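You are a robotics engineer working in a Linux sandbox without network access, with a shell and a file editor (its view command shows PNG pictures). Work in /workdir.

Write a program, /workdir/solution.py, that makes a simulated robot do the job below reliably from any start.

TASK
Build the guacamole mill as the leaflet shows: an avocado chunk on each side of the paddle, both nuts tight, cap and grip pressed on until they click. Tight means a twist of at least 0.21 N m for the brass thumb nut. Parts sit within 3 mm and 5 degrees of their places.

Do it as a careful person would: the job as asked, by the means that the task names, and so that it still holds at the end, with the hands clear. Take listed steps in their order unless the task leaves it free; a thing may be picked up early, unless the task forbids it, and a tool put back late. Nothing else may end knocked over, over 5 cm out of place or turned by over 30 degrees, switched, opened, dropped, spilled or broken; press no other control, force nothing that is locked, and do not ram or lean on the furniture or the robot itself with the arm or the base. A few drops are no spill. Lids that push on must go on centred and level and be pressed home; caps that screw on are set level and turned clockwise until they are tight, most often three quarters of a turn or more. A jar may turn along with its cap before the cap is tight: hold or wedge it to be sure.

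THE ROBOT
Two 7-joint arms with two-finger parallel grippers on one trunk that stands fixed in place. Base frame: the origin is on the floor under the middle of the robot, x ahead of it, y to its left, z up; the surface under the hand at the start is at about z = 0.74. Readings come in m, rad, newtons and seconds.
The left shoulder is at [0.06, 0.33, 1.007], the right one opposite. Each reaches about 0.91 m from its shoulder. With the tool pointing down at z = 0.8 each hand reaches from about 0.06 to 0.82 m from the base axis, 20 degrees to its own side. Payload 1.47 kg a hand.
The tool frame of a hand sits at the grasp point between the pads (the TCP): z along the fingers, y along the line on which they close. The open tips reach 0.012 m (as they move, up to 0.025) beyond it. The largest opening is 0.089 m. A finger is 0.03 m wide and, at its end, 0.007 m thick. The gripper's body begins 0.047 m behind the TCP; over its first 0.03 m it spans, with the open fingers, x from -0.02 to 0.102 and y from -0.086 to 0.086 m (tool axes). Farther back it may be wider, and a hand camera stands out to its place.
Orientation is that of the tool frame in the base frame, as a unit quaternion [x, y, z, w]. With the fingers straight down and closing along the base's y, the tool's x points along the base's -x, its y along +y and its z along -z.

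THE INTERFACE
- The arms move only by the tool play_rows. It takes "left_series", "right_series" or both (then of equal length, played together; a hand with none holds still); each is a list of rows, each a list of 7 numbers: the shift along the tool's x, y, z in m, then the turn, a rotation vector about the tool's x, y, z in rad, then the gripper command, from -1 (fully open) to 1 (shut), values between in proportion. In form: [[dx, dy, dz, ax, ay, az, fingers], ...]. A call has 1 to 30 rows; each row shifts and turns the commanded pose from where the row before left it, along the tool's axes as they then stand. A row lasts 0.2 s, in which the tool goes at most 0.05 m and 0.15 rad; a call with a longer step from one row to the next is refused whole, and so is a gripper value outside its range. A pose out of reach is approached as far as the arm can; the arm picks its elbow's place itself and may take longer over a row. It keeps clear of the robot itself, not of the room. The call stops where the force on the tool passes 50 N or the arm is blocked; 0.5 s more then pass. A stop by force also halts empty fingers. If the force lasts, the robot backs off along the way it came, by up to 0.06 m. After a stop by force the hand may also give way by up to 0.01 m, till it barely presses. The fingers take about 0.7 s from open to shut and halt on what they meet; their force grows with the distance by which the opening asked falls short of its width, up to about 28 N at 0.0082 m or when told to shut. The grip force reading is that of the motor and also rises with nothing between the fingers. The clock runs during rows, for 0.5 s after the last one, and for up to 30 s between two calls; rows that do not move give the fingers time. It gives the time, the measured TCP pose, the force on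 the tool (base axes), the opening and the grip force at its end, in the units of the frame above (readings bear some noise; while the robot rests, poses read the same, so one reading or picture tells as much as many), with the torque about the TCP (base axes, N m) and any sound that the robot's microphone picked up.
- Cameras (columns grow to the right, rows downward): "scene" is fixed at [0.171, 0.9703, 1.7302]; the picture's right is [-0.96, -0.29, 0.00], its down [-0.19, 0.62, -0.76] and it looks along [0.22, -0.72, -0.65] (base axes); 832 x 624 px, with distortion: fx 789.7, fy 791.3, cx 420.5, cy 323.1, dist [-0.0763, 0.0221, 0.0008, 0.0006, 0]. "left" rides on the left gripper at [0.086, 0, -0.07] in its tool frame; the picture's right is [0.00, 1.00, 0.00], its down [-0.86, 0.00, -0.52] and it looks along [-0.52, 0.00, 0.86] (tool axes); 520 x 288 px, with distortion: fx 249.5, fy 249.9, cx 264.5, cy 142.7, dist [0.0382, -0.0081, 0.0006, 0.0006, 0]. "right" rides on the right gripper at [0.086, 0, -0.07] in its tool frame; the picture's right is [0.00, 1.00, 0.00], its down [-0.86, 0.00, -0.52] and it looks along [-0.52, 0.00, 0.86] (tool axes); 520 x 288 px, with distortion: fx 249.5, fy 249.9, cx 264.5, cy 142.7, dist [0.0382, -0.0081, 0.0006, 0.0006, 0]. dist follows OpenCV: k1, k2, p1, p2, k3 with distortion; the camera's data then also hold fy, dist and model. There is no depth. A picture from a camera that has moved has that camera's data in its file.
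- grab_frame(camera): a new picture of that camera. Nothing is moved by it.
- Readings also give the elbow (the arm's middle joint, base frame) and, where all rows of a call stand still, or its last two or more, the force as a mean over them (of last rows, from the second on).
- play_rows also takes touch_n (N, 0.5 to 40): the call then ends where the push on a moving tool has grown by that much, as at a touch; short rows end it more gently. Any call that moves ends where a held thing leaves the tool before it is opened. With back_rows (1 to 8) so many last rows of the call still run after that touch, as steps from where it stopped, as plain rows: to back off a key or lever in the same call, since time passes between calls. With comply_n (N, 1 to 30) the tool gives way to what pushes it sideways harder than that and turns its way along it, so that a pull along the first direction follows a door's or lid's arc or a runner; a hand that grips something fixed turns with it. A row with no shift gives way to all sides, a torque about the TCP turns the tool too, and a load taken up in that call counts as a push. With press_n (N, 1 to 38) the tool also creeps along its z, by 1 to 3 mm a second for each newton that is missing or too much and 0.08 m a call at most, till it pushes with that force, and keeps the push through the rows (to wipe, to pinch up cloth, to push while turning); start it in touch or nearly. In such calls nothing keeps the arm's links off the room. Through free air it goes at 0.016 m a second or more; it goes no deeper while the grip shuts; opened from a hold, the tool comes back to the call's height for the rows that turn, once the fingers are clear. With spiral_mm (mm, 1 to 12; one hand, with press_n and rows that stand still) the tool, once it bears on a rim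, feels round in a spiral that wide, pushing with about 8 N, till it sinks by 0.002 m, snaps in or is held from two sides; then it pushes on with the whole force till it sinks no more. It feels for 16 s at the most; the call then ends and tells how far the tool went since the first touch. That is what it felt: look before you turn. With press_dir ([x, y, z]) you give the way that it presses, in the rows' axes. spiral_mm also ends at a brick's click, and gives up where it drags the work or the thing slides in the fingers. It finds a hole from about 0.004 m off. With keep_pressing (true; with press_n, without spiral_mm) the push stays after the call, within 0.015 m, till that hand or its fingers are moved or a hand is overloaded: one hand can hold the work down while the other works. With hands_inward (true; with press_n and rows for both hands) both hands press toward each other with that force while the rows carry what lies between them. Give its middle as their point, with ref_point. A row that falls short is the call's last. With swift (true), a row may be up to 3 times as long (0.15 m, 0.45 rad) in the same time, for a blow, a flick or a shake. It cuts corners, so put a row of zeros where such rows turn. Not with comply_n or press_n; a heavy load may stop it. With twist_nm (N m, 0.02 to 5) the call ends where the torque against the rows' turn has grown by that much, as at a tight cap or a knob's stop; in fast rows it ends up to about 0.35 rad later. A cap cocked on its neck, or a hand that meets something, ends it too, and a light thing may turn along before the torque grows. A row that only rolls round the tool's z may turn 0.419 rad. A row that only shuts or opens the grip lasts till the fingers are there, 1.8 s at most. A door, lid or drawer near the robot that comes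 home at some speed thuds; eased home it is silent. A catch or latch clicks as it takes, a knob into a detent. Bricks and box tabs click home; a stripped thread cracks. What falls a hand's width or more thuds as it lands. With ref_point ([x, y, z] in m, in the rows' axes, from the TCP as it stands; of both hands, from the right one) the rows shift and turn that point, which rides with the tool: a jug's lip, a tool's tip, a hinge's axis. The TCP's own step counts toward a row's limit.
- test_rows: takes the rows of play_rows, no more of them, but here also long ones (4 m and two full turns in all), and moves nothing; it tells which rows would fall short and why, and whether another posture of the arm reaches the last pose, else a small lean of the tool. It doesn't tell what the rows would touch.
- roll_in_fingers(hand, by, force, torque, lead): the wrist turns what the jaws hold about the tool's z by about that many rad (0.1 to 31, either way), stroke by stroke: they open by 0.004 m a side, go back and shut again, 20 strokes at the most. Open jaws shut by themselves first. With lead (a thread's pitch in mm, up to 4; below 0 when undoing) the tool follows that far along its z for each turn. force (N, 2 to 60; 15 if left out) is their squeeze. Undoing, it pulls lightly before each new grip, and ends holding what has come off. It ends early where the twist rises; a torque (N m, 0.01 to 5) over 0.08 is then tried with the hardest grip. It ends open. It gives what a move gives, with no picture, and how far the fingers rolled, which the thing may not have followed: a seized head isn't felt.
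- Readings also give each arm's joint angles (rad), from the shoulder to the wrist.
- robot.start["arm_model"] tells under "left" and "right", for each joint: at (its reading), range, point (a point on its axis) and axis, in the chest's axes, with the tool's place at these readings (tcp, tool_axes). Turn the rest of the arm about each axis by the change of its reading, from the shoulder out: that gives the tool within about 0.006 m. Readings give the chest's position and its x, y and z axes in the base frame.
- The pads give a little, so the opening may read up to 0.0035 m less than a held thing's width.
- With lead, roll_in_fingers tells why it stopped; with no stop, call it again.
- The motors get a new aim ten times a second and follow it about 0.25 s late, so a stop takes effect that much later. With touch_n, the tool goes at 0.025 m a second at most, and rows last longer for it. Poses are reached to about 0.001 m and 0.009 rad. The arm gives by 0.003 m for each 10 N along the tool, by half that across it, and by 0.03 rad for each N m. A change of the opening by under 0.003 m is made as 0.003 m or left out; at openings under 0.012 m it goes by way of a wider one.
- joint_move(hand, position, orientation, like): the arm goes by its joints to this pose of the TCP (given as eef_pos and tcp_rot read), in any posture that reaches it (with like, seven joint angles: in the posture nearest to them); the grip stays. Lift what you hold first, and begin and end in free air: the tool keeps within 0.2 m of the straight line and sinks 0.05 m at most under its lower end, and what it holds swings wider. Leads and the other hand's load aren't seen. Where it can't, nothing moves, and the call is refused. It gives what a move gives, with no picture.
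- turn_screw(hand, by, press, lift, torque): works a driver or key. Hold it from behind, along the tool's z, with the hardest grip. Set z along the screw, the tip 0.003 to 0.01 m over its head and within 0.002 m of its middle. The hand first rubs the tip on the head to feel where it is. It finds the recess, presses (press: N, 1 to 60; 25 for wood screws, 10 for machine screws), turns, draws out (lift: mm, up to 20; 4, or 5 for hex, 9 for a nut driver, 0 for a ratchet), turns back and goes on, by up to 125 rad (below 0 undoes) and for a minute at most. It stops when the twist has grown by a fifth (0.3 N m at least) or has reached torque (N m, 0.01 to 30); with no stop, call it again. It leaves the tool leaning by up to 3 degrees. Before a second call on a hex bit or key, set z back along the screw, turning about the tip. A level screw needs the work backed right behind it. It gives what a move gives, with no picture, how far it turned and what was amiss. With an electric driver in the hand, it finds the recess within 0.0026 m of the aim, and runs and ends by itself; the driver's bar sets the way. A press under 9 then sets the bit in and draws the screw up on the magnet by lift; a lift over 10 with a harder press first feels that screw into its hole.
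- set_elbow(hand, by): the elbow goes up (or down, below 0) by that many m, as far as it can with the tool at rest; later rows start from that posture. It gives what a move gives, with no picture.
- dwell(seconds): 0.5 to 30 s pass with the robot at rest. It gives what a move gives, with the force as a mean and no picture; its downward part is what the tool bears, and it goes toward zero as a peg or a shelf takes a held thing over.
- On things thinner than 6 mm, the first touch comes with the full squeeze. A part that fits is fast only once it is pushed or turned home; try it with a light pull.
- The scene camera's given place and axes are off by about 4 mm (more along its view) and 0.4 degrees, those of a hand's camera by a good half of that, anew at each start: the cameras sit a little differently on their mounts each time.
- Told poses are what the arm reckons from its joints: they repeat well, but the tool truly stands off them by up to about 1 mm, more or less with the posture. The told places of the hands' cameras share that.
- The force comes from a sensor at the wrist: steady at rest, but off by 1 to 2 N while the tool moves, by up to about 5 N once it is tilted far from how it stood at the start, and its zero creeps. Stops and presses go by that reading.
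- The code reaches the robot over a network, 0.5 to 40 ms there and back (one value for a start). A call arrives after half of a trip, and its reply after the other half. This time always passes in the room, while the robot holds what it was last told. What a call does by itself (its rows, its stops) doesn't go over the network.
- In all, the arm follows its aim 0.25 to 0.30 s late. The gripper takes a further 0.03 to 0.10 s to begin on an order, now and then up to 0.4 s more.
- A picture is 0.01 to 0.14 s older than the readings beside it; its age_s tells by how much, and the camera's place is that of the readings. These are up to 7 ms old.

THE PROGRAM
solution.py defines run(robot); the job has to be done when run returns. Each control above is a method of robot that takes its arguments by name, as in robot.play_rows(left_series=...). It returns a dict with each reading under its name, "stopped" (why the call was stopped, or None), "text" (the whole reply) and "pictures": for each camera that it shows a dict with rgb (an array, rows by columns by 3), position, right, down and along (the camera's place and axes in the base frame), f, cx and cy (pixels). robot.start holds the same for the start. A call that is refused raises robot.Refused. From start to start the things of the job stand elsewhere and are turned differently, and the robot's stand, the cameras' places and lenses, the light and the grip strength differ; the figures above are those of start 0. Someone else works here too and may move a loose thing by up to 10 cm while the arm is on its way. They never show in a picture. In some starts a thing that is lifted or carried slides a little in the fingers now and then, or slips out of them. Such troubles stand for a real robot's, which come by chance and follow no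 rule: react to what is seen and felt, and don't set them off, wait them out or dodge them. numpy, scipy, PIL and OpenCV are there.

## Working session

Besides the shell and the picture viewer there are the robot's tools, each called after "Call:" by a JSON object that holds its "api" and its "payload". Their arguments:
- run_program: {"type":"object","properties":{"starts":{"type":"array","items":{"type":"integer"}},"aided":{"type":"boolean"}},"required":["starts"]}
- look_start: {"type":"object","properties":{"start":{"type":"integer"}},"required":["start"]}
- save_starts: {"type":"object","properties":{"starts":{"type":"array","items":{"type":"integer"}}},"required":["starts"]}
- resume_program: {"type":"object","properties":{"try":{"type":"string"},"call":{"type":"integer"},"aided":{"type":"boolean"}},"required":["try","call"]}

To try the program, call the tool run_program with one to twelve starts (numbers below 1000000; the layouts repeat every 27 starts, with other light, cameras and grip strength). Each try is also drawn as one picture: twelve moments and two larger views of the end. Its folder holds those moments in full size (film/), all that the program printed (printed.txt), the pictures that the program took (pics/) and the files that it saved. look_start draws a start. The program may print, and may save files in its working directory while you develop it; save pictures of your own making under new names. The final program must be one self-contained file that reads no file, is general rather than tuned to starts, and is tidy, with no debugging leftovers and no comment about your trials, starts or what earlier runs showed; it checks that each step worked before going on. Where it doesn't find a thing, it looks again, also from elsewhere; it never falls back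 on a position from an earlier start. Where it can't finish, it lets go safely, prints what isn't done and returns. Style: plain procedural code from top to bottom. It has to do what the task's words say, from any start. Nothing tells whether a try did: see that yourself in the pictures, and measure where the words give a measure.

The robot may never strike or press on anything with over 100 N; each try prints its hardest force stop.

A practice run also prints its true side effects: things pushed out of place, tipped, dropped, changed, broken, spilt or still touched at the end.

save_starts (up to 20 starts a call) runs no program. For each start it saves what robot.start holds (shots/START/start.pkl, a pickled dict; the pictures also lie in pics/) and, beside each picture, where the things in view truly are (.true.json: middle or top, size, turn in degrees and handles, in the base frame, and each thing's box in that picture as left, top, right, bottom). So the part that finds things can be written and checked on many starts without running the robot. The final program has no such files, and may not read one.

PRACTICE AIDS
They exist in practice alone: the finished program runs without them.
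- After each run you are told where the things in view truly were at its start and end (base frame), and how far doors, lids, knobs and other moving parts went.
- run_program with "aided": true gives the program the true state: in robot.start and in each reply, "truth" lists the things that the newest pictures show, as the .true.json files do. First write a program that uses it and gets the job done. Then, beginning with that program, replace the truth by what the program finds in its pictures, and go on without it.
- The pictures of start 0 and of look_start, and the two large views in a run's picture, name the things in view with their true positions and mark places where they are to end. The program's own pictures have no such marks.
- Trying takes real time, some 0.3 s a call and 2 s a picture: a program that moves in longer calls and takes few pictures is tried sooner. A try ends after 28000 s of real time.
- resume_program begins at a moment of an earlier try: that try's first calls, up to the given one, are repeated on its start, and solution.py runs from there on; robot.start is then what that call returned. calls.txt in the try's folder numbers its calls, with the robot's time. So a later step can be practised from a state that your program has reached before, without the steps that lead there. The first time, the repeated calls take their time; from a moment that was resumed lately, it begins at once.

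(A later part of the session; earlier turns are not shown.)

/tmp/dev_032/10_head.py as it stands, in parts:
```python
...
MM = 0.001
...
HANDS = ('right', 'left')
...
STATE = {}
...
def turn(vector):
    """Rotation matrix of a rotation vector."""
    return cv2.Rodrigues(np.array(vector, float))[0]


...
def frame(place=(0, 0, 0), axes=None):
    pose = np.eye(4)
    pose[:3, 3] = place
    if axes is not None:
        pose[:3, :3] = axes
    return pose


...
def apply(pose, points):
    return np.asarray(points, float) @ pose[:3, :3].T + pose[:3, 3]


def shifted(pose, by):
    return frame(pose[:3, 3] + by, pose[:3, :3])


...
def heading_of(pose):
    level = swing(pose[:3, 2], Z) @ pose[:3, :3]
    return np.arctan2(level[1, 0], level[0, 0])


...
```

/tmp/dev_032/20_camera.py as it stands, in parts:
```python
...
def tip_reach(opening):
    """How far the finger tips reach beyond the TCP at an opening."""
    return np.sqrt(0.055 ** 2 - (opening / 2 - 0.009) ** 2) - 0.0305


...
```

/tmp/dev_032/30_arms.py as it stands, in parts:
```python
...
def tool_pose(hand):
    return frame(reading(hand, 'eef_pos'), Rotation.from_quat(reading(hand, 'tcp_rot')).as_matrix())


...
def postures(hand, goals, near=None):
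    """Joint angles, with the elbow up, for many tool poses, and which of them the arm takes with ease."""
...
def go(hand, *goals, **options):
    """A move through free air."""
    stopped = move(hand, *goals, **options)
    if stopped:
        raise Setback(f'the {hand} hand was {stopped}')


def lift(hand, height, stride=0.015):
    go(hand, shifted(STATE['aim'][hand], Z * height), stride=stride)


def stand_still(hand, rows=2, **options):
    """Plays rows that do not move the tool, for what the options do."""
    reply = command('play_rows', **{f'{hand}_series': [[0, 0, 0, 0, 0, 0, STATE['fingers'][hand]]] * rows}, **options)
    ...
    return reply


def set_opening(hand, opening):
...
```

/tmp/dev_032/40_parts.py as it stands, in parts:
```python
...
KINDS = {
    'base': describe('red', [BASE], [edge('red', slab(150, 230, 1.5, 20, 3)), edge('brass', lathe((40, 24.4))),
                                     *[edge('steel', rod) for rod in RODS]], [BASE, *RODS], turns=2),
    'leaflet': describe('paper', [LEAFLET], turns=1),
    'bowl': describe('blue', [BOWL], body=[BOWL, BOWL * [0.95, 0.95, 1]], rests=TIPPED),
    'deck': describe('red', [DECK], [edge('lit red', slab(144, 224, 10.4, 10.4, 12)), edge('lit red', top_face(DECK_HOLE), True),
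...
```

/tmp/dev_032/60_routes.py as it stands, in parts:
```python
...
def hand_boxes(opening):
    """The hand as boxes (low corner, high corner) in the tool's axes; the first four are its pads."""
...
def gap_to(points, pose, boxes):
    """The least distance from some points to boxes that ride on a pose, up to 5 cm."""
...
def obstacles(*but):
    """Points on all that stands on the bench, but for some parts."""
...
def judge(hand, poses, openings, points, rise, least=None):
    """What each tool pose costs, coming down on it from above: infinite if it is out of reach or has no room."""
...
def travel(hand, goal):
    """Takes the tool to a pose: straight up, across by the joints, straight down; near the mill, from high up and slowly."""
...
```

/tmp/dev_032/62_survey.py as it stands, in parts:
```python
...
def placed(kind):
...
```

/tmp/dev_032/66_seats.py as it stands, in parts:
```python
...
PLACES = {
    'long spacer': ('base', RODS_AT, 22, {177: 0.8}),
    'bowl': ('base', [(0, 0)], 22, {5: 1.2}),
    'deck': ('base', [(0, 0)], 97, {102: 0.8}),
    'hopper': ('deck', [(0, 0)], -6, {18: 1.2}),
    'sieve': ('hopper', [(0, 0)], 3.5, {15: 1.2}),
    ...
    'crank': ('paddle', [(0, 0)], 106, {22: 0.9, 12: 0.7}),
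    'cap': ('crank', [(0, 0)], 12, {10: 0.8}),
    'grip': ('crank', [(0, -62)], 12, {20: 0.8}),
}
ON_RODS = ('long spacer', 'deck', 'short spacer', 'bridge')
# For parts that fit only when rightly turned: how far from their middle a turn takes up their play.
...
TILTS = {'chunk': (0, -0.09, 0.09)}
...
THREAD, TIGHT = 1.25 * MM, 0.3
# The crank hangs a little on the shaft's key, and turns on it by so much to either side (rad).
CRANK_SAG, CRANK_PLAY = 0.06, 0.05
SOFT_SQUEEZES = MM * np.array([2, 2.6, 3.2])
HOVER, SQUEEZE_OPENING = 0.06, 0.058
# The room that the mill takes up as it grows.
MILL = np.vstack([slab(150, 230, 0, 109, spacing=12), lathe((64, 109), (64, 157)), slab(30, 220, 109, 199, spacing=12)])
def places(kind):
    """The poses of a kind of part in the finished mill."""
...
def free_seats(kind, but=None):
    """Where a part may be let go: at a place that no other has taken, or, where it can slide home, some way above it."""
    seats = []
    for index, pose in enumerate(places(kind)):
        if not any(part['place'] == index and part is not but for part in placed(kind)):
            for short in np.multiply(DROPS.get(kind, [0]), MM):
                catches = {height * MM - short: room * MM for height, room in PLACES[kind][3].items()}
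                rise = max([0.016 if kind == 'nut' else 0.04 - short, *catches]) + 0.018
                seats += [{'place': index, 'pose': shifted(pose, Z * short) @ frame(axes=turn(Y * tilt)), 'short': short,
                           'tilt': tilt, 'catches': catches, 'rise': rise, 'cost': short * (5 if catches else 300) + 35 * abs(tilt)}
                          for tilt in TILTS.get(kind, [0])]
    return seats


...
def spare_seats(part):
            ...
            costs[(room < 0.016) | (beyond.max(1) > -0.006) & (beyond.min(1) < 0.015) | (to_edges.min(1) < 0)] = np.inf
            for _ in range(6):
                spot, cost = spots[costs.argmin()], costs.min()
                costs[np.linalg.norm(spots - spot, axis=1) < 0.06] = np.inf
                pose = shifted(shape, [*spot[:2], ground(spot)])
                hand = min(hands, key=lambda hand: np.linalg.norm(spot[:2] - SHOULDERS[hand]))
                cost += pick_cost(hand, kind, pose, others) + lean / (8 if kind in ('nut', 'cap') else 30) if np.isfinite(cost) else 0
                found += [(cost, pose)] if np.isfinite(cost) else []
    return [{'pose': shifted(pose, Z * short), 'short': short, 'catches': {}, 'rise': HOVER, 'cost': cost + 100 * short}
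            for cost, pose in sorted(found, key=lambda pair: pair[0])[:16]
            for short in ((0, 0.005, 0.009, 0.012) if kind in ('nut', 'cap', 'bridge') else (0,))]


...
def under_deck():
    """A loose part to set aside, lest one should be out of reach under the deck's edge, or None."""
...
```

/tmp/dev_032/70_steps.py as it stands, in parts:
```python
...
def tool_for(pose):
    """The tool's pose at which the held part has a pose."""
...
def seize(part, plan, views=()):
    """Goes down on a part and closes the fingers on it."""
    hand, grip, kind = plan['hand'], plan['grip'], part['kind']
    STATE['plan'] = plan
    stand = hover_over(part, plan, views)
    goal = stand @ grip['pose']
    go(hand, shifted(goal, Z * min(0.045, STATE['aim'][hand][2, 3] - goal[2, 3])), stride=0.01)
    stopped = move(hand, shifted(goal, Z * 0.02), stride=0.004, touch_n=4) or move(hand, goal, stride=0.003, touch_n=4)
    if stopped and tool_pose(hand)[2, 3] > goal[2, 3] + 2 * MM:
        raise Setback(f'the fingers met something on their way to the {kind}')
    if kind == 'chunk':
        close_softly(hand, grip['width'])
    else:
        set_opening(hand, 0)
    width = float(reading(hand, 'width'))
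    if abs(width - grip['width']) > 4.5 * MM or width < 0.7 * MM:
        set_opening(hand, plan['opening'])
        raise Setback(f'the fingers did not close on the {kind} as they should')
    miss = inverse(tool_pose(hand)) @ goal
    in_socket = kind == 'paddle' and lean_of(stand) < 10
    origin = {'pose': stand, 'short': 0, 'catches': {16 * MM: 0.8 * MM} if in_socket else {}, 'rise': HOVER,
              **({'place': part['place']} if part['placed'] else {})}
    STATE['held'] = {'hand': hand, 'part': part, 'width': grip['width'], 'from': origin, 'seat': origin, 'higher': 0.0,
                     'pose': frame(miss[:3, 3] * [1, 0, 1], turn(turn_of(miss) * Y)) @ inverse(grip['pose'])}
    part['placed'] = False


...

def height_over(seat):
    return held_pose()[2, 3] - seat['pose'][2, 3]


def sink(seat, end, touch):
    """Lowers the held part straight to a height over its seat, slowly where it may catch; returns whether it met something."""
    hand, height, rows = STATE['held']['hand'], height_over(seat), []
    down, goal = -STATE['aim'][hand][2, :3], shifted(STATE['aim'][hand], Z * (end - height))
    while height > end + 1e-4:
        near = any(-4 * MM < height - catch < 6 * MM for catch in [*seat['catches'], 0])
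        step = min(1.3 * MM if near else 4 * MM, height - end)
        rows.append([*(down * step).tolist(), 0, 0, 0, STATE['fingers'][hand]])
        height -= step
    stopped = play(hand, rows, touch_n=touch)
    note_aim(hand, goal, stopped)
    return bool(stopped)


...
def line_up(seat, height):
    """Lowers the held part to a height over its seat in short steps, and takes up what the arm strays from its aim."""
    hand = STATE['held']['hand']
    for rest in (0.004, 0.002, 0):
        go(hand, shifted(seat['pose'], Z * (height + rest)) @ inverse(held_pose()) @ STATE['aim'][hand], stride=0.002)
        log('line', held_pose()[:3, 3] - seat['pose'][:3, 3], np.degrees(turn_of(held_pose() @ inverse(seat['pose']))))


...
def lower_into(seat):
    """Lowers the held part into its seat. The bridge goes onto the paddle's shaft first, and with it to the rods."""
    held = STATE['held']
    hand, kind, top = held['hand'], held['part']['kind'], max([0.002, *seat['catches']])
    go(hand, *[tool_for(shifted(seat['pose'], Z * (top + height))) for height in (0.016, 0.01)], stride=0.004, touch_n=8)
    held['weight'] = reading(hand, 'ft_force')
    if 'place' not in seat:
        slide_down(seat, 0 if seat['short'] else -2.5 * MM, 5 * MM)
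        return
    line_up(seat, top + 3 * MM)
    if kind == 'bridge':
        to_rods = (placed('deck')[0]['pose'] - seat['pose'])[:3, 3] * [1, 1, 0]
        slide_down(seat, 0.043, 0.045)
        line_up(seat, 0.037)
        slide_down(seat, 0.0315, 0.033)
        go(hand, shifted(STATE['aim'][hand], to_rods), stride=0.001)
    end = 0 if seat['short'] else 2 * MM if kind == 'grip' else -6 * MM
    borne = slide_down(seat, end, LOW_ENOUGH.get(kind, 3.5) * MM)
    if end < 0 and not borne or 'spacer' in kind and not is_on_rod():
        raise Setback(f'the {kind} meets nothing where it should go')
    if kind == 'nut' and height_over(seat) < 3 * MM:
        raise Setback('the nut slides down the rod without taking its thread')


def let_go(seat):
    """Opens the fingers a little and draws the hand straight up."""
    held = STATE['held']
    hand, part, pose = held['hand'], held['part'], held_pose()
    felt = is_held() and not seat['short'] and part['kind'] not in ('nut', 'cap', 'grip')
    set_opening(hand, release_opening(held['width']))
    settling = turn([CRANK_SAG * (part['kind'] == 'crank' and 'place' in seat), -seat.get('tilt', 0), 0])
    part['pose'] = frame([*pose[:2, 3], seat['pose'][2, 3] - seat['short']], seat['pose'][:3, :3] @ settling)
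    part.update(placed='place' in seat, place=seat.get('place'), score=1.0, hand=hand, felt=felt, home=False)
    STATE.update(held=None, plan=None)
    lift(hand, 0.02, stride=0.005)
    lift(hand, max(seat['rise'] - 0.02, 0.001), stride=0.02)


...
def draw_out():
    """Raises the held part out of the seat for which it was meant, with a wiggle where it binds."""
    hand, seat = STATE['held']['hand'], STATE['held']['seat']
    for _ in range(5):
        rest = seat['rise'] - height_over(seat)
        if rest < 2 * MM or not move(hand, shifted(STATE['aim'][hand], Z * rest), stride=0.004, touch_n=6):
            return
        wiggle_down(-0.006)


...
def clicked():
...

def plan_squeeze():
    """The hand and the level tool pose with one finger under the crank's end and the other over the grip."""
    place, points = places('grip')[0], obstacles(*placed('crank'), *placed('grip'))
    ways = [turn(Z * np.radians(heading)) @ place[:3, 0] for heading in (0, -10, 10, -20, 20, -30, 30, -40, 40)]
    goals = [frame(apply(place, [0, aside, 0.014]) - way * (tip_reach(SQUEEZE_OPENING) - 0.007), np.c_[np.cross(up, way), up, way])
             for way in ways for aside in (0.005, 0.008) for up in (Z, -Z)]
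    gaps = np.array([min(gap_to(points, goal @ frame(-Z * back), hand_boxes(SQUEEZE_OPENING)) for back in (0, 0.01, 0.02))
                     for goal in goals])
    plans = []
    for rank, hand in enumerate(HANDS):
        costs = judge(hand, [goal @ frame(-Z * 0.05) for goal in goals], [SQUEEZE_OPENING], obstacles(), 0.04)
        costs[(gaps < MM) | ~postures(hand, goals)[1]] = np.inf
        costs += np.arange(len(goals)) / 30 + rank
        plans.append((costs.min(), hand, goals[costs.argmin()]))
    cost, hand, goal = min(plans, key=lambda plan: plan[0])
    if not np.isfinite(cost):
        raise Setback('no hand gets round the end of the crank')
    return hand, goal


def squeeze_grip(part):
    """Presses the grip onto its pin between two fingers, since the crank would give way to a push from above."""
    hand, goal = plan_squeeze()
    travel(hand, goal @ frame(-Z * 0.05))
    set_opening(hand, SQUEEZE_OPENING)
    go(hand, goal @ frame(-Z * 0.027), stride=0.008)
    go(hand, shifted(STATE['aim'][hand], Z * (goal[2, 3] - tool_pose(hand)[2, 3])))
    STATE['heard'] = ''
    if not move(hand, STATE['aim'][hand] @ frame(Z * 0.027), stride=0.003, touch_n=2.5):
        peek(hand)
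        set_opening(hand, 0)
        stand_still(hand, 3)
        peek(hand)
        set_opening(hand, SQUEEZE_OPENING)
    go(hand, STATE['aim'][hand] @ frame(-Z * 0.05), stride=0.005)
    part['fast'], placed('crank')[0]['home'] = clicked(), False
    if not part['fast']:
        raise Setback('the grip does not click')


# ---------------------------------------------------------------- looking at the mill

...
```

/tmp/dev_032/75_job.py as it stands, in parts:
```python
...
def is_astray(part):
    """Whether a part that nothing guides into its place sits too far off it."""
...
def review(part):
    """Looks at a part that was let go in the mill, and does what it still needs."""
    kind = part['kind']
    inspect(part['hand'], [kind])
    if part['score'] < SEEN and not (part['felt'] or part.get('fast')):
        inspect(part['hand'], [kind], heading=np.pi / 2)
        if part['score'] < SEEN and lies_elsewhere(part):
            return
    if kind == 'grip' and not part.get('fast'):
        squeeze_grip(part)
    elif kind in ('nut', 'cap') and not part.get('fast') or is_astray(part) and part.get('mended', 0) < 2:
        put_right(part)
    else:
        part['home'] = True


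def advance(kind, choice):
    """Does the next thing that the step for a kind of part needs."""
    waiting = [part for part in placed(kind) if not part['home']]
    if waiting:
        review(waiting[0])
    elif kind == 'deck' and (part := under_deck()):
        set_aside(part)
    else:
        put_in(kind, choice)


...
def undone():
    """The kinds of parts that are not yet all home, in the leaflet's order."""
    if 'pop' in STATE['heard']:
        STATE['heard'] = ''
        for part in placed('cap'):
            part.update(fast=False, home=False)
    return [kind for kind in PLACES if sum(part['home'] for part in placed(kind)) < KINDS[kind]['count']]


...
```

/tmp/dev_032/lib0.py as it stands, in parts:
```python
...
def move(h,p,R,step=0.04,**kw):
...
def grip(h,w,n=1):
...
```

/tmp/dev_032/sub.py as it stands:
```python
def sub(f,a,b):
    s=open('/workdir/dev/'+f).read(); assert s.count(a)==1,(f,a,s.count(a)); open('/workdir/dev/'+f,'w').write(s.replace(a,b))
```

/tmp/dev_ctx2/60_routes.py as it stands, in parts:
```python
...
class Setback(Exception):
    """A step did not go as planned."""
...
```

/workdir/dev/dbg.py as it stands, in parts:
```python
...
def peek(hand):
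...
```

```bash
cd /workdir; cat > /tmp/e1.py <<'E'
exec(open('/workdir/dev/sub.py').read())
sub('66_seats.py', """    'cap': ('crank', [(0, 0)], 12, {10: 0.8}),
    'grip': ('crank', [(0, -62)], 12, {20: 0.8}),
""", """    'grip': ('crank', [(0, -62)], 12, {20: 0.8}),
    'cap': ('crank', [(0, 0)], 12, {10: 0.8}),
""")
sub('66_seats.py', """# The crank hangs a little on the shaft's key, and turns on it by so much to either side (rad).
CRANK_SAG, CRANK_PLAY = 0.06, 0.05
""", """# The crank hangs on the shaft's key by so much, without and with the cap, and turns on it by so much to either side (rad).
CRANK_SAGS, CRANK_PLAY = (0.087, 0.06), 0.05
""")
sub('66_seats.py', "HOVER, SQUEEZE_OPENING = 0.06, 0.058\n", """HOVER = 0.06
# The openings by which the fingers come down on the grip, with the lower one staying just under the crank.
SQUEEZE_OPENINGS = MM * np.array([74, 70, 66, 62, 58])
""")
sub('66_seats.py', """                           'tilt': tilt, 'catches': catches, 'rise': rise, 'cost': short * (5 if catches else 300) + 35 * abs(tilt)}
                          for tilt in TILTS.get(kind, [0])]""", """                           'tilt': tilt, 'catches': catches, 'rise': rise, 'up': pose[:3, 2],
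                           'cost': short * (5 if catches else 300) + 35 * abs(tilt)} for tilt in TILTS.get(kind, [0])]""")
sub('66_seats.py', "'catches': {}, 'rise': HOVER, 'cost': cost + 100 * short}", "'catches': {}, 'rise': HOVER, 'up': Z, 'cost': cost + 100 * short}")
sub('70_steps.py', "if in_socket else {}, 'rise': HOVER,\n", "if in_socket else {}, 'rise': HOVER, 'up': Z,\n")
sub('70_steps.py', """def height_over(seat):
""", """def over(seat, height):
    \"\"\"A part's pose at a height on its way into a seat.\"\"\"
    return shifted(seat['pose'], seat['up'] * height)


def height_over(seat):
""")
sub('70_steps.py', "down, goal = -STATE['aim'][hand][2, :3], shifted(STATE['aim'][hand], Z * (end - height))",
    "down, goal = -seat['up'] @ STATE['aim'][hand][:3, :3], shifted(STATE['aim'][hand], seat['up'] * (end - height))")
sub('70_steps.py', "go(hand, shifted(seat['pose'], Z * (height + rest)) @ inverse", "go(hand, over(seat, height + rest) @ inverse")
sub('70_steps.py', "tool_for(shifted(seat['pose'], Z * (top + height))) for", "tool_for(over(seat, top + height)) for")
sub('70_steps.py', "shifted(STATE['aim'][hand], Z * rest), stride=0.004, touch_n=6)", "shifted(STATE['aim'][hand], seat['up'] * rest), stride=0.004, touch_n=6)")
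sub('70_steps.py', """def let_go(seat):
""", """def hang_crank():
    \"\"\"Gives the crank, once it is in the mill, the lean with which it hangs there; cap and grip go with it.\"\"\"
    for crank in placed('crank'):
        sag = CRANK_SAGS[any(cap.get('fast') for cap in placed('cap'))]
        crank['pose'] = frame(crank['pose'][:3, 3], turn(Z * heading_of(crank['pose'])) @ turn(X * sag))
        for part in placed('grip') + placed('cap'):
            part['pose'] = places(part['kind'])[0]


def let_go(seat):
""")
sub('70_steps.py', """    settling = turn([CRANK_SAG * (part['kind'] == 'crank' and 'place' in seat), -seat.get('tilt', 0), 0])
    part['pose'] = frame([*pose[:2, 3], seat['pose'][2, 3] - seat['short']], seat['pose'][:3, :3] @ settling)
""", """    part['pose'] = frame([*pose[:2, 3], seat['pose'][2, 3] - seat['short']], seat['pose'][:3, :3] @ turn(-Y * seat.get('tilt', 0)))
""")
sub('70_steps.py', """    STATE.update(held=None, plan=None)
    lift(hand, 0.02, stride=0.005)
""", """    STATE.update(held=None, plan=None)
    hang_crank()
    lift(hand, 0.02, stride=0.005)
""")
s=open('/workdir/dev/70_steps.py').read()
a=s.index('def plan_squeeze'); b=s.index('# ---------------------------------------------------------------- looking at the mill')
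s=s[:a]+'''def plan_squeeze():
    """The hand and the level tool pose with one finger under the crank's end and the other well over the grip."""
    place, points = places('grip')[0], obstacles(*placed('crank'), *placed('grip'))
    wide, narrow = SQUEEZE_OPENINGS[[0, -1]]
    ways = [turn(Z * np.radians(heading)) @ place[:3, 0] for heading in (0, -10, 10, -20, 20, -30, 30, -40, 40)]
    lows = [frame(apply(place, [0, aside, 0.014]) - way * (tip_reach(narrow) - 0.007), np.c_[np.cross(up, way), up, way])
            for way in ways for aside in (0.005, 0.008) for up in (Z, -Z)]
    goals = [shifted(low, Z * (wide - narrow) / 2) for low in lows]
    gaps = np.array([min(gap_to(points, pose @ frame(-Z * back), hand_boxes(opening))
                         for pose, opening in ((low, narrow), (goal, wide)) for back in (0, 0.01, 0.02)) for low, goal in zip(lows, goals)])
    plans = []
    for rank, hand in enumerate(HANDS):
        costs = judge(hand, [goal @ frame(-Z * 0.05) for goal in goals], [wide], obstacles(), 0.04)
        costs[(gaps < MM) | ~postures(hand, lows)[1]] = np.inf
        costs += np.arange(len(goals)) / 30 + rank
        plans.append((costs.min(), hand, goals[costs.argmin()]))
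    cost, hand, goal = min(plans, key=lambda plan: plan[0])
    if not np.isfinite(cost):
        raise Setback('no hand gets round the end of the crank')
    return hand, goal


def squeeze_grip(part):
    """Presses the grip onto its pin between two fingers, since the crank would give way to a push from above."""
    part['home'] = placed('crank')[0]['home'] = False
    hand, goal = plan_squeeze()
    travel(hand, goal @ frame(-Z * 0.05))
    set_opening(hand, SQUEEZE_OPENINGS[0])
    go(hand, goal @ frame(-Z * 0.027), stride=0.008)
    go(hand, shifted(STATE['aim'][hand], Z * (goal[2, 3] - tool_pose(hand)[2, 3])))
    STATE['heard'] = ''
    if not move(hand, STATE['aim'][hand] @ frame(Z * 0.027), stride=0.003, touch_n=2.5):
        peek(hand)
        for before, opening in zip(SQUEEZE_OPENINGS, SQUEEZE_OPENINGS[1:]):
            set_opening(hand, opening)
            lift(hand, (opening - before) / 2)
        set_opening(hand, 0)
        stand_still(hand, 3)
        peek(hand)
        set_opening(hand, SQUEEZE_OPENINGS[-1])
    go(hand, STATE['aim'][hand] @ frame(-Z * 0.05), stride=0.005)
    part['fast'] = clicked()
    if not part['fast']:
        raise Setback('the grip does not click')


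'''+s[b:]
open('/workdir/dev/70_steps.py','w').write(s)
sub('75_job.py', """    if kind == 'grip' and not part.get('fast'):
        squeeze_grip(part)
    elif kind in ('nut', 'cap') and not part.get('fast') or is_astray(part) and part.get('mended', 0) < 2:
""", """    if not part.get('fast') and (kind in ('nut', 'cap') or is_astray(part) and part.get('mended', 0) < 2):
""")
sub('75_job.py', """    elif kind == 'deck' and (part := under_deck()):
""", """    elif kind == 'grip' and placed(kind):
        squeeze_grip(placed(kind)[0])
    elif kind == 'deck' and (part := under_deck()):
""")
sub('75_job.py', '''    """The kinds of parts that are not yet all home, in the leaflet's order."""
''', '''    """The kinds of parts that are not yet all home, in the leaflet's order. The grip is pressed on once the cap holds the crank."""
''')
sub('75_job.py', """    return [kind for kind in PLACES if sum(part['home'] for part in placed(kind)) < KINDS[kind]['count']]
""", """    kinds = [kind for kind in PLACES if sum(part['home'] for part in placed(kind)) < KINDS[kind]['count']]
    return kinds + [part['kind'] for part in placed('grip') if part['home'] and not part.get('fast')]
""")
E
python3 /tmp/e1.py; grep -n "CRANK_SAG\|SQUEEZE_OPENING\b" dev/*.py; grep -n "\bover\b *=" dev/[1-7]*.py; cat dev/60_routes.py dev/62_survey.py
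```

```text
dev/66_seats.py:35:CRANK_SAGS, CRANK_PLAY = (0.087, 0.06), 0.05
dev/70_steps.py:392:        sag = CRANK_SAGS[any(cap.get('fast') for cap in placed('cap'))]
dev/64_grips.py:73:    over = frame(Z * traits['height'], turn(X * np.pi))
dev/66_seats.py:73:    over = frame(apply(placed('base')[0]['pose'], Z * 0.26), pointing_down(0))


# ---------------------------------------------------------------- finding room for the hand

PARKED = {'right': frame([0.26, -0.35, 1.14], pointing_down(0)), 'left': frame([0.26, 0.56, 1.14], pointing_down(0.8))}
# The pegs and the paddle's socket on the board, a fence before the things at the table's far left, and its near edge.
FIXTURES = np.vstack([*[lathe((4, 0), (4, 13), x=x, y=y) for x in (-5, 55) for y in (-330, -390)],
                      lathe((11, 0), (11, 16), x=-85, y=-345), slab(500, 1, 0, 100, y=545, spacing=12),
                      slab(1, 1100, -13, -12)[::2] + X * TABLE_EDGE])
# How to look at a spot, in order of choice: the camera's dip in degrees, and how much farther off it stays.
STEEP = ((90, 0), (90, 0.04), (78, 0), (90, 0.08), (78, 0.06), (90, 0.13), (64, 0), (64, 0.08))
SLANTING = ((55, 0), (62, 0), (55, 0.04), (62, 0.05), (55, 0.09), (62, 0.1))
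AHEAD = np.radians([0, -15, 15, -30, 30, -50, 50, -90, 90])
# The room round the mill into which someone may push it while a hand is on its way.
MILL_YARD = slab(300, 380, 0, 220, corner=75, spacing=20)
COLUMNS = [lathe((70, 700), (70, 1000), x=x / MM, y=y / MM)[::3] for x, y in SHOULDERS.values()]


def hand_boxes(opening):
    """The hand as boxes (low corner, high corner) in the tool's axes; the first four are its pads."""
    half, tip = opening / 2 / MM, tip_reach(opening) / MM
    finger = np.array([[[-15, half, tip - 11], [15, half + 7.5, tip]], [[-16, half, tip - 45], [16, half + 13.5, tip - 11]],
                       [[-13, half, tip - 55], [13, half + 24, tip - 45]], [[-13, half, tip - 66], [13, half + 38, tip - 55]],
                       [[-8, half + 10, -85], [8, 52 + 0.76 * half, tip - 63]]])
    fingers = np.stack([finger, np.sort(finger * [1, -1, 1], axis=1)], 1).reshape(-1, 2, 3)
    return MM * np.concatenate([fingers, [
        [[-24, -53, -70], [24, 53, -47]], [[-31, -53, -110], [31, 53, -70]], [[-40, -55, -230], [40, 55, -110]],
        [[-58, -18, -120], [-30, 18, -77]], [[73, -14, -100], [111, 14, -63]],
        [[55, -7, -112], [80, 7, -85]], [[30, -7, -130], [55, 7, -100]]]])


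def box_corners(boxes):
    return np.stack([boxes[:, pick, [0, 1, 2]] for pick in np.ndindex(2, 2, 2)], 1).reshape(-1, 3)


def gap_to(points, pose, boxes):
    """The least distance from some points to boxes that ride on a pose, up to 5 cm."""
    local = apply(inverse(pose), points).astype(np.float32)
    local = local[((local > boxes[:, 0].min(0) - 0.05) & (local < boxes[:, 1].max(0) + 0.05)).all(1)]
    gaps = [np.maximum(np.maximum(low - local, local - high), 0) for low, high in boxes.astype(np.float32)]
    return np.sqrt(min((gap * gap).sum(1).min(initial=0.0025) for gap in gaps))


def to_wall(points):
    return apply(inverse(STATE['bench']), points)[..., 1] - WALL


def headroom(poses, boxes):
    """For each pose, the least distance of boxes that ride on it from the bench, and from the wall less a margin."""
    points = box_corners(boxes) @ poses[:, :3, :3].transpose(0, 2, 1) + poses[:, None, :3, 3]
    off_table = apply(inverse(STATE['bench']), points)[..., 0] < TABLE_EDGE - 3 * MM
    return np.minimum(points[..., 2] - ground(points) + 0.015 * off_table, to_wall(points) - 0.008).min(1)


def bulk_of(part):
    """The points of a part that the hand keeps clear of; a spacer on its side may be rolled away a little."""
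    points = body_of(part)
    if 'spacer' in part['kind'] and lean_of(part['pose']) > 80:
        aside = unit(np.cross(part['pose'][:3, 2], Z))
        points -= 0.3 * np.outer((points - middle_of(part)) @ aside, aside)
    return points


def obstacles(*but):
    """Points on all that stands on the bench, but for some parts."""
    rim = slab(*(BOARD_HIGH - BOARD_LOW) / MM, 0, 0)[::2] + [*(BOARD_LOW + BOARD_HIGH) / 2, 0]
    rim = rim[np.isclose(rim[:, :2], BOARD_LOW).any(1) | np.isclose(rim[:, :2], BOARD_HIGH).any(1)]
    points = np.vstack([apply(STATE['bench'], np.vstack([FIXTURES, rim])), *STATE['battens'], *COLUMNS,
                        *[bulk_of(part) for part in STATE['parts'] if not any(part is other for other in but)]])
    return points[np.unique(np.round(points / 0.003) @ [1e6, 1e3, 1], return_index=True)[1]]


def other_hand(hand):
    return HANDS[hand == 'right']


def arm_balls(hand, angles):
    """For rows of joint angles: the middles of the balls that stand for elbow, forearm and wrist."""
    joints = arm_frames(hand, angles)[1]
    return np.stack([joints[:, 3], (joints[:, 3] + joints[:, 4]) / 2, joints[:, 4], joints[:, 6]], 1)


@functools.cache
def parked_arm(hand):
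    """Points in a parked arm, and in the room under its hand, from where the other arm could not rise."""
    return cKDTree([*arm_balls(hand, postures(hand, [PARKED[hand]])[0])[0], *PARKED[hand][:3, 3] + np.outer([0.06, -0.06, -0.18], Z)])


def arm_gaps(hand, angles, points):
    """For rows of joint angles: the least distance of forearm and wrist from some points, the wall and the other arm."""
    balls, radii = arm_balls(hand, angles), np.array([0.1, 0.095, 0.095, 0.06])
    gaps = [cKDTree(points).query(balls, distance_upper_bound=0.16)[0], to_wall(balls),
            parked_arm(other_hand(hand)).query(balls)[0] - 0.115]
    return (np.min(gaps, 0) - radii).min(1)


def judge(hand, poses, openings, points, rise, least=None):
    """What each tool pose costs, coming down on it from above: infinite if it is out of reach or has no room."""
    least = least or STATE['least gap']
    poses, costs, shapes = np.array(poses), np.full(len(poses), np.inf), [hand_boxes(opening) for opening in openings]
    roomy = np.min([headroom(poses, boxes) for boxes in shapes], 0) > least
    if not roomy.any():
        return costs
    angles, good = postures(hand, poses)
    above, good_above = postures(hand, [shifted(pose, Z * rise) for pose in poses], angles)
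    good &= good_above & (np.abs(above - angles).max(1) < 0.5 + 3 * rise) & (arm_gaps(hand, angles, points) > 0.005)
    for index in np.flatnonzero(good & roomy):
        gap, height = min(0.05, to_wall(apply(poses[index], box_corners(shapes[0]))).min() / 2 - 0.007), 0.0
        while gap > least and height < rise + 0.004:
            here = gap_to(points, shifted(poses[index], Z * height), shapes[0])
            gap, height = min(gap, here + height / 20 * (here > least)), height + max(here, 0.004)
        if gap > least:
            wrist, stretched = np.abs(angles[index, 4:]), above[index, 3] < 0.72
            costs[index] = 4 * np.exp(-gap / 0.005) + 0.3 * wrist[0] + 0.1 * wrist[2] ** 2 + 2 * (wrist[2] > 2.85) + 3 * stretched
    return costs


def route_is_clear(hand, stations, points, margin):
    """Whether the hand and its load stay clear while the joints go evenly from each posture to the next."""
    path = np.vstack([np.linspace(a, b, int(np.abs(b - a).max() / (0.012 + 2 * margin)) + 2)
                      for a, b in zip(stations, stations[1:])])
    poses = arm_frames(hand, path)[0]
    shapes = [(np.eye(4), hand_boxes(float(reading(hand, 'width'))))]
    if STATE['held']:
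        body = KINDS[STATE['held']['part']['kind']]['body']
        strips = np.array_split(body[body[:, 1].argsort()], 8)
        shapes.append((STATE['held']['pose'], np.array([[strip.min(0), strip.max(0)] for strip in strips])))
    return (all(headroom(poses @ place, boxes).min() > margin for place, boxes in shapes)
            and all(gap_to(points, pose @ place, boxes) > margin for pose in poses[np.argsort(poses[:, 2, 3])] for place, boxes in shapes)
            and arm_gaps(hand, path, points).min() > -0.01)


def stations_over(hand, pose, angles, points, margin):
    """The clear poses at and straight over a pose that the arm reaches from its posture there, each with its posture."""
    poses = [shifted(pose, Z * rise) for rise in np.arange(11) * 0.025]
    above, good = postures(hand, poses, angles)
    above[0], good[0] = angles, True
    return [station for station, within in zip(zip(poses, above), np.cumprod(good))
            if within and route_is_clear(hand, [station[1]] * 2, points, margin)]


def passes_between(hand, start, goal):
    """Poses with postures by way of which a route may go: over either end and drawn in or leaning out, and high up."""
    poses = []
    for pose in (goal, start):
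        inward = unit([*(SHOULDERS[hand] - pose[:2, 3]), 0])
        poses += [frame(pose[:3, 3] + inward * back + Z * up, turn(np.cross(Z, inward) * lean) @ pose[:3, :3])
                  for back, up, lean in ((0.06, 0.06, 0), (0.12, 0.1, 0), (0, 0.07, 0.3), (0, 0.11, 0.5))]
        poses += [frame([x, y * np.sign(SHOULDERS[hand][1]), 1.14], pose[:3, :3]) for x, y in ((0.5, 0.15), (0.4, 0.3))]
    return [(pose, angles) for pose, angles, good in zip(poses, *postures(hand, poses)) if good]


def find_route(hand, goal, points, margin, detour):
    """A clear route from straight over the tool to straight over a pose, as poses with postures, or None."""
    def is_clear(one, other):
        return route_is_clear(hand, [one[1], other[1]], points, margin)

    ends = stations_over(hand, goal, postures(hand, [goal])[0][0], points, margin)
    starts = ends and stations_over(hand, STATE['aim'][hand], reading(hand, 'joint angles'), points, margin)
    rungs = {tuple(sum(pose[2, 3] < height for pose, _ in ladder[:-1]) for ladder in (starts, ends))
             for height in np.arange(0.75, 1.3, 0.025)} if starts else ()
    for up, down in sorted(rungs):
        if is_clear(starts[up], ends[down]):
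            return [starts[up], ends[down]]
    passes, tails = passes_between(hand, STATE['aim'][hand], goal) if starts and detour else [], [[end] for end in ends[::-3]]
    while passes and tails:
        links = [next((tail for tail in tails if is_clear(way, tail[0])), None) for way in passes]
        tails = [[way, *tail] for way, tail in zip(passes, links) if tail]
        passes = [way for way, tail in zip(passes, links) if not tail]
        route = next(([start, *tail] for tail in tails for start in starts[::-3] if is_clear(start, tail[0])), None)
        if route:
            return route
    return None


def swing_in_legs(hand, goal, angles):
    """Swings the arm to a posture in short legs, over which it strays less from the even way."""
    now = reading(hand, 'joint angles')
    length = np.linalg.norm(np.diff(arm_frames(hand, np.linspace(now, angles, 9))[0][:, :3, 3], axis=0), axis=1).sum()
    steps = np.linspace(now, angles, int(length / 0.14) + 2)[1:]
    for pose, step in zip([*arm_frames(hand, steps)[0][:-1], goal], steps):
        swing_to(hand, pose, step)


def travel(hand, goal):
    """Takes the tool to a pose: straight up, across by the joints, straight down; near the mill, from high up and slowly."""
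    other = other_hand(hand)
    if np.linalg.norm(STATE['aim'][other][:3, 3] - PARKED[other][:3, 3]) > 0.01 and goal is not PARKED[hand]:
        travel(other, PARKED[other])
    points, yard = obstacles(*[STATE['held']['part']] if STATE['held'] else []), apply(placed('base')[0]['pose'], MILL_YARD)
    roomy = find_route(hand, goal, np.vstack([points, yard]), 0.04, False)
    route = roomy or find_route(hand, goal, np.vstack([points, yard]), 0.014, False)
    for margin, detour in ((0.02, False), (0.01, False), (0.015, True), (0.005, True), (0.0005, True)):
        route = route or find_route(hand, goal, points, margin, detour)
    if not route:
        raise Setback(f'no clear route for the {hand} hand')
    near_mill = not route_is_clear(hand, postures(hand, [goal] * 2)[0], yard, 0.014)
    log('route', bool(roomy), len(route))
    if route[0][0][2, 3] > STATE['aim'][hand][2, 3]:
        go(hand, route[0][0], stride=0.03)
    for pose, angles in route[1:]:
        (swing_to if roomy else swing_in_legs)(hand, pose, angles)
    if route[-1][0][2, 3] > goal[2, 3]:
        go(hand, goal, **{'stride': 0.005, 'touch_n': 8} if near_mill else {'stride': 0.03})


def hands_for(spot):
    """The hands that may work at a spot, the handier one first."""
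    return ('left', 'right') if spot[1] > STATE['bench'][1, 3] + 0.12 else ('right', 'left')[:1 + (spot[1] > -0.2)]


def view_of(spot, distance, headings=None, hand=None, vantages=STEEP):
    """Takes a picture of a spot from the handiest place, with the camera toward one of some headings, the first if it can."""
    points, choices = obstacles(), np.arange(12) * np.pi / 6 if headings is None else headings
    for hand in [hand] if hand else hands_for(spot):
        for dip, further in vantages:
            axes = [pointing_down(angle, np.radians(dip - 90) + CAMERA_DIP) for angle in choices]
            poses = [frame(spot - tool @ apply(CAMERA_MOUNT, Z * (distance + further)), tool) for tool in axes]
            costs = judge(hand, poses, [float(reading(hand, 'width'))], points, 0.02, least=0.022)
            costs += 0 if headings is None else 2 * np.abs(wrap(headings - headings[0], np.pi))
            if np.isfinite(costs.min()):
                travel(hand, poses[costs.argmin()])
                return look(hand)
    raise Setback('there is no place to look from')


# ---------------------------------------------------------------- looking over the bench

# Places for the camera over the bench, in the axes of the mill's base: hand, x, y and heading.
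LOOKOUTS = (('right', -0.13, -0.05, 1.57), ('right', -0.02, -0.2, 1.57), ('right', -0.13, -0.3, -1.57),
            ('right', 0.03, -0.36, -1.57), ('left', -0.13, 0.36, 1.57), ('left', -0.07, 0.2, -1.57))


def overhead(place, heading):
    """The tool's pose with its camera at a place and looking straight down."""
    axes = pointing_down(heading, CAMERA_DIP)
    return frame(place - axes @ CAMERA_MOUNT[:3, 3], axes)


def find_base():
    """Raises the hands, finds the mill's base and returns the pictures taken."""
    pictures = STATE['robot'].start['pictures']
    views = [make_view(hand, pictures[hand], FULL_OPENING, STATE['mount'][hand]) for hand in HANDS]
    for hand in HANDS:
        if STATE['aim'][hand][2, 3] < 1.07:
            lift(hand, 1.08 - STATE['aim'][hand][2, 3], stride=0.025)
    swing_to('left', PARKED['left'], postures('left', [PARKED['left']])[0][0])
    for place in ([0.5, -0.08, 1.22], [0.45, -0.25, 1.22], [0.45, 0.08, 1.22]):
        goal = overhead(place, np.pi / 2)
        swing_to('right', goal, postures('right', [goal])[0][0])
        views.append(look('right'))
        for part in sort_out(sightings('base', views) + sightings('deck', views), []):
            if part['kind'] == 'base' and part['score'] > 0.5:
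                part.update(pose=part['pose'] @ frame(axes=turn(Z * np.pi * (part['pose'][0, 0] < 0))), placed=True)
                STATE['parts'], STATE['bench'] = [part], part['pose']
                return views[2:]
    raise Setback('the base of the mill is not to be seen')


def find_leaflet(views):
    """Finds the leaflet behind the mill, so that the hands keep clear of it."""
    def pose_of(x, y, heading):
        return STATE['bench'] @ frame([x, y, TABLE_TOP - BOARD_TOP], turn(Z * heading))

    best = np.array([0.17, 0.0, 0.0])
    for scale in (4, 2, 2, 1):
        for step in np.diag([0.007, 0.012, 0.03]) * scale:
            best = max((best + k * step for k in range(-2, 3)), key=lambda at: cover('leaflet', pose_of(*at), views))
    pose = fit('leaflet', pose_of(*best), views, (8, 8, 0.1), (0.1, 0.1, 3))[0]
    STATE['parts'].append({'kind': 'leaflet', 'pose': pose, 'score': 1.0, 'placed': True})


def loose(kind=None):
    held = STATE['held'] and STATE['held']['part']
    return [part for part in STATE['parts'] if not part['placed'] and part is not held and kind in (None, part['kind'])]


def placed(kind):
    return [part for part in STATE['parts'] if part['placed'] and part['kind'] == kind]


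def forget(part):
    STATE['parts'] = [other for other in STATE['parts'] if other is not part]


def is_missing(kind):
    return len(placed(kind)) + sum(part['score'] > SURE for part in loose(kind)) < KINDS[kind]['count']


def take_in(found):
    """Keeps the best set of the loose parts and some new sightings."""
    parts = loose()
    others = [part for part in STATE['parts'] if not any(part is one for one in parts)]
    STATE['parts'] = others + sort_out(parts + found, others)


def notice(views, afresh=None):
    """Brings the loose parts up to date with new pictures; looks anew for those in doubt, and for one kind."""
    for view in views:
        view.pop('clear', None)
    for part in loose():
        points = body_of(part)[::5]
        seen = [view for view in views if sample(clear_pixels(view), project(view, points)[None]).mean() > 0.6
                and unit(view['eye'][:3, 3] - points[0])[2] > 0.5]
        if seen:
            pose, part['score'] = settle(part['kind'], part['pose'], seen, 3, (5, 3, 2))
            part['pose'] = pose if part['score'] > SURE else part['pose']
    take_in([part for kind in KINDS if is_missing(kind) or kind == afresh for part in sightings(kind, views)])


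def survey(shift=(0, 0)):
    """Takes pictures of the whole bench from above."""
    views = []
    for hand, x, y, heading in LOOKOUTS:
        goal = overhead(apply(STATE['bench'], [x + shift[0], y + shift[1], 0.39]), heading)
        if postures(hand, [goal])[1][0]:
            travel(hand, goal)
            set_opening(hand, FULL_OPENING)
            views.append(look(hand))
    return views


def search_round(kind, spot):
    """Looks for a kind of part round a spot, from above and from two sides, however it lies and on whatever."""
    views = [view_of(spot, 0.27)] + [view_of(spot, 0.27, AHEAD + side, vantages=SLANTING) for side in (-1.6, 1.6)]
    notice(views, afresh=kind)
    if is_missing(kind):
        take_in(askew_sightings(kind, views, spot, 0.2))
    log('search round', kind, [(round(p['score'], 2), middle_of(p), round(lean_of(p['pose'])), p.get('askew')) for p in loose(kind)])


def search(kind, shift=(0, 0)):
    """Looks over the whole bench for a kind of part; for one that stays missing, also in any pose and on the mill."""
    views = survey(shift)
    notice(views, afresh=kind)
    if is_missing(kind):
        take_in(askew_sightings(kind, views))
    if is_missing(kind):
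        search_round(kind, apply((placed('deck') or placed('base'))[0]['pose'], Z * 0.02))
    log('search', kind, [(round(p['score'], 2), middle_of(p), round(lean_of(p['pose'])), p.get('askew')) for p in loose(kind)])


def take_stock():
    """Finds the base, the leaflet and the parts, and with their help the true mounts of the cameras."""
    views = find_base() + survey()
    find_leaflet(views)
    notice(views)
    marks = [part for part in STATE['parts']
             if part['score'] > 0.6 and lean_of(part['pose']) < 2 and part['kind'] not in ('leaflet', 'crank')]
    for hand in HANDS:
        own = [view for view in views if view['hand'] == hand]
        STATE['mount'][hand] = calibrate(own, marks) if own else STATE['mount'][hand]
    for part in loose() + placed('base'):
        part['pose'] = settle(part['kind'], part['pose'], views, 2, (3, 2))[0]
        length, spots = BATTENS.get(part['kind'], (0, ()))
        on_board = shifted(part['pose'], Z * (BOARD_TOP - part['pose'][2, 3]))
        STATE['battens'] += [apply(on_board, slab(length, 12, 0, 9, y=y, spacing=3)) for y in spots]
```

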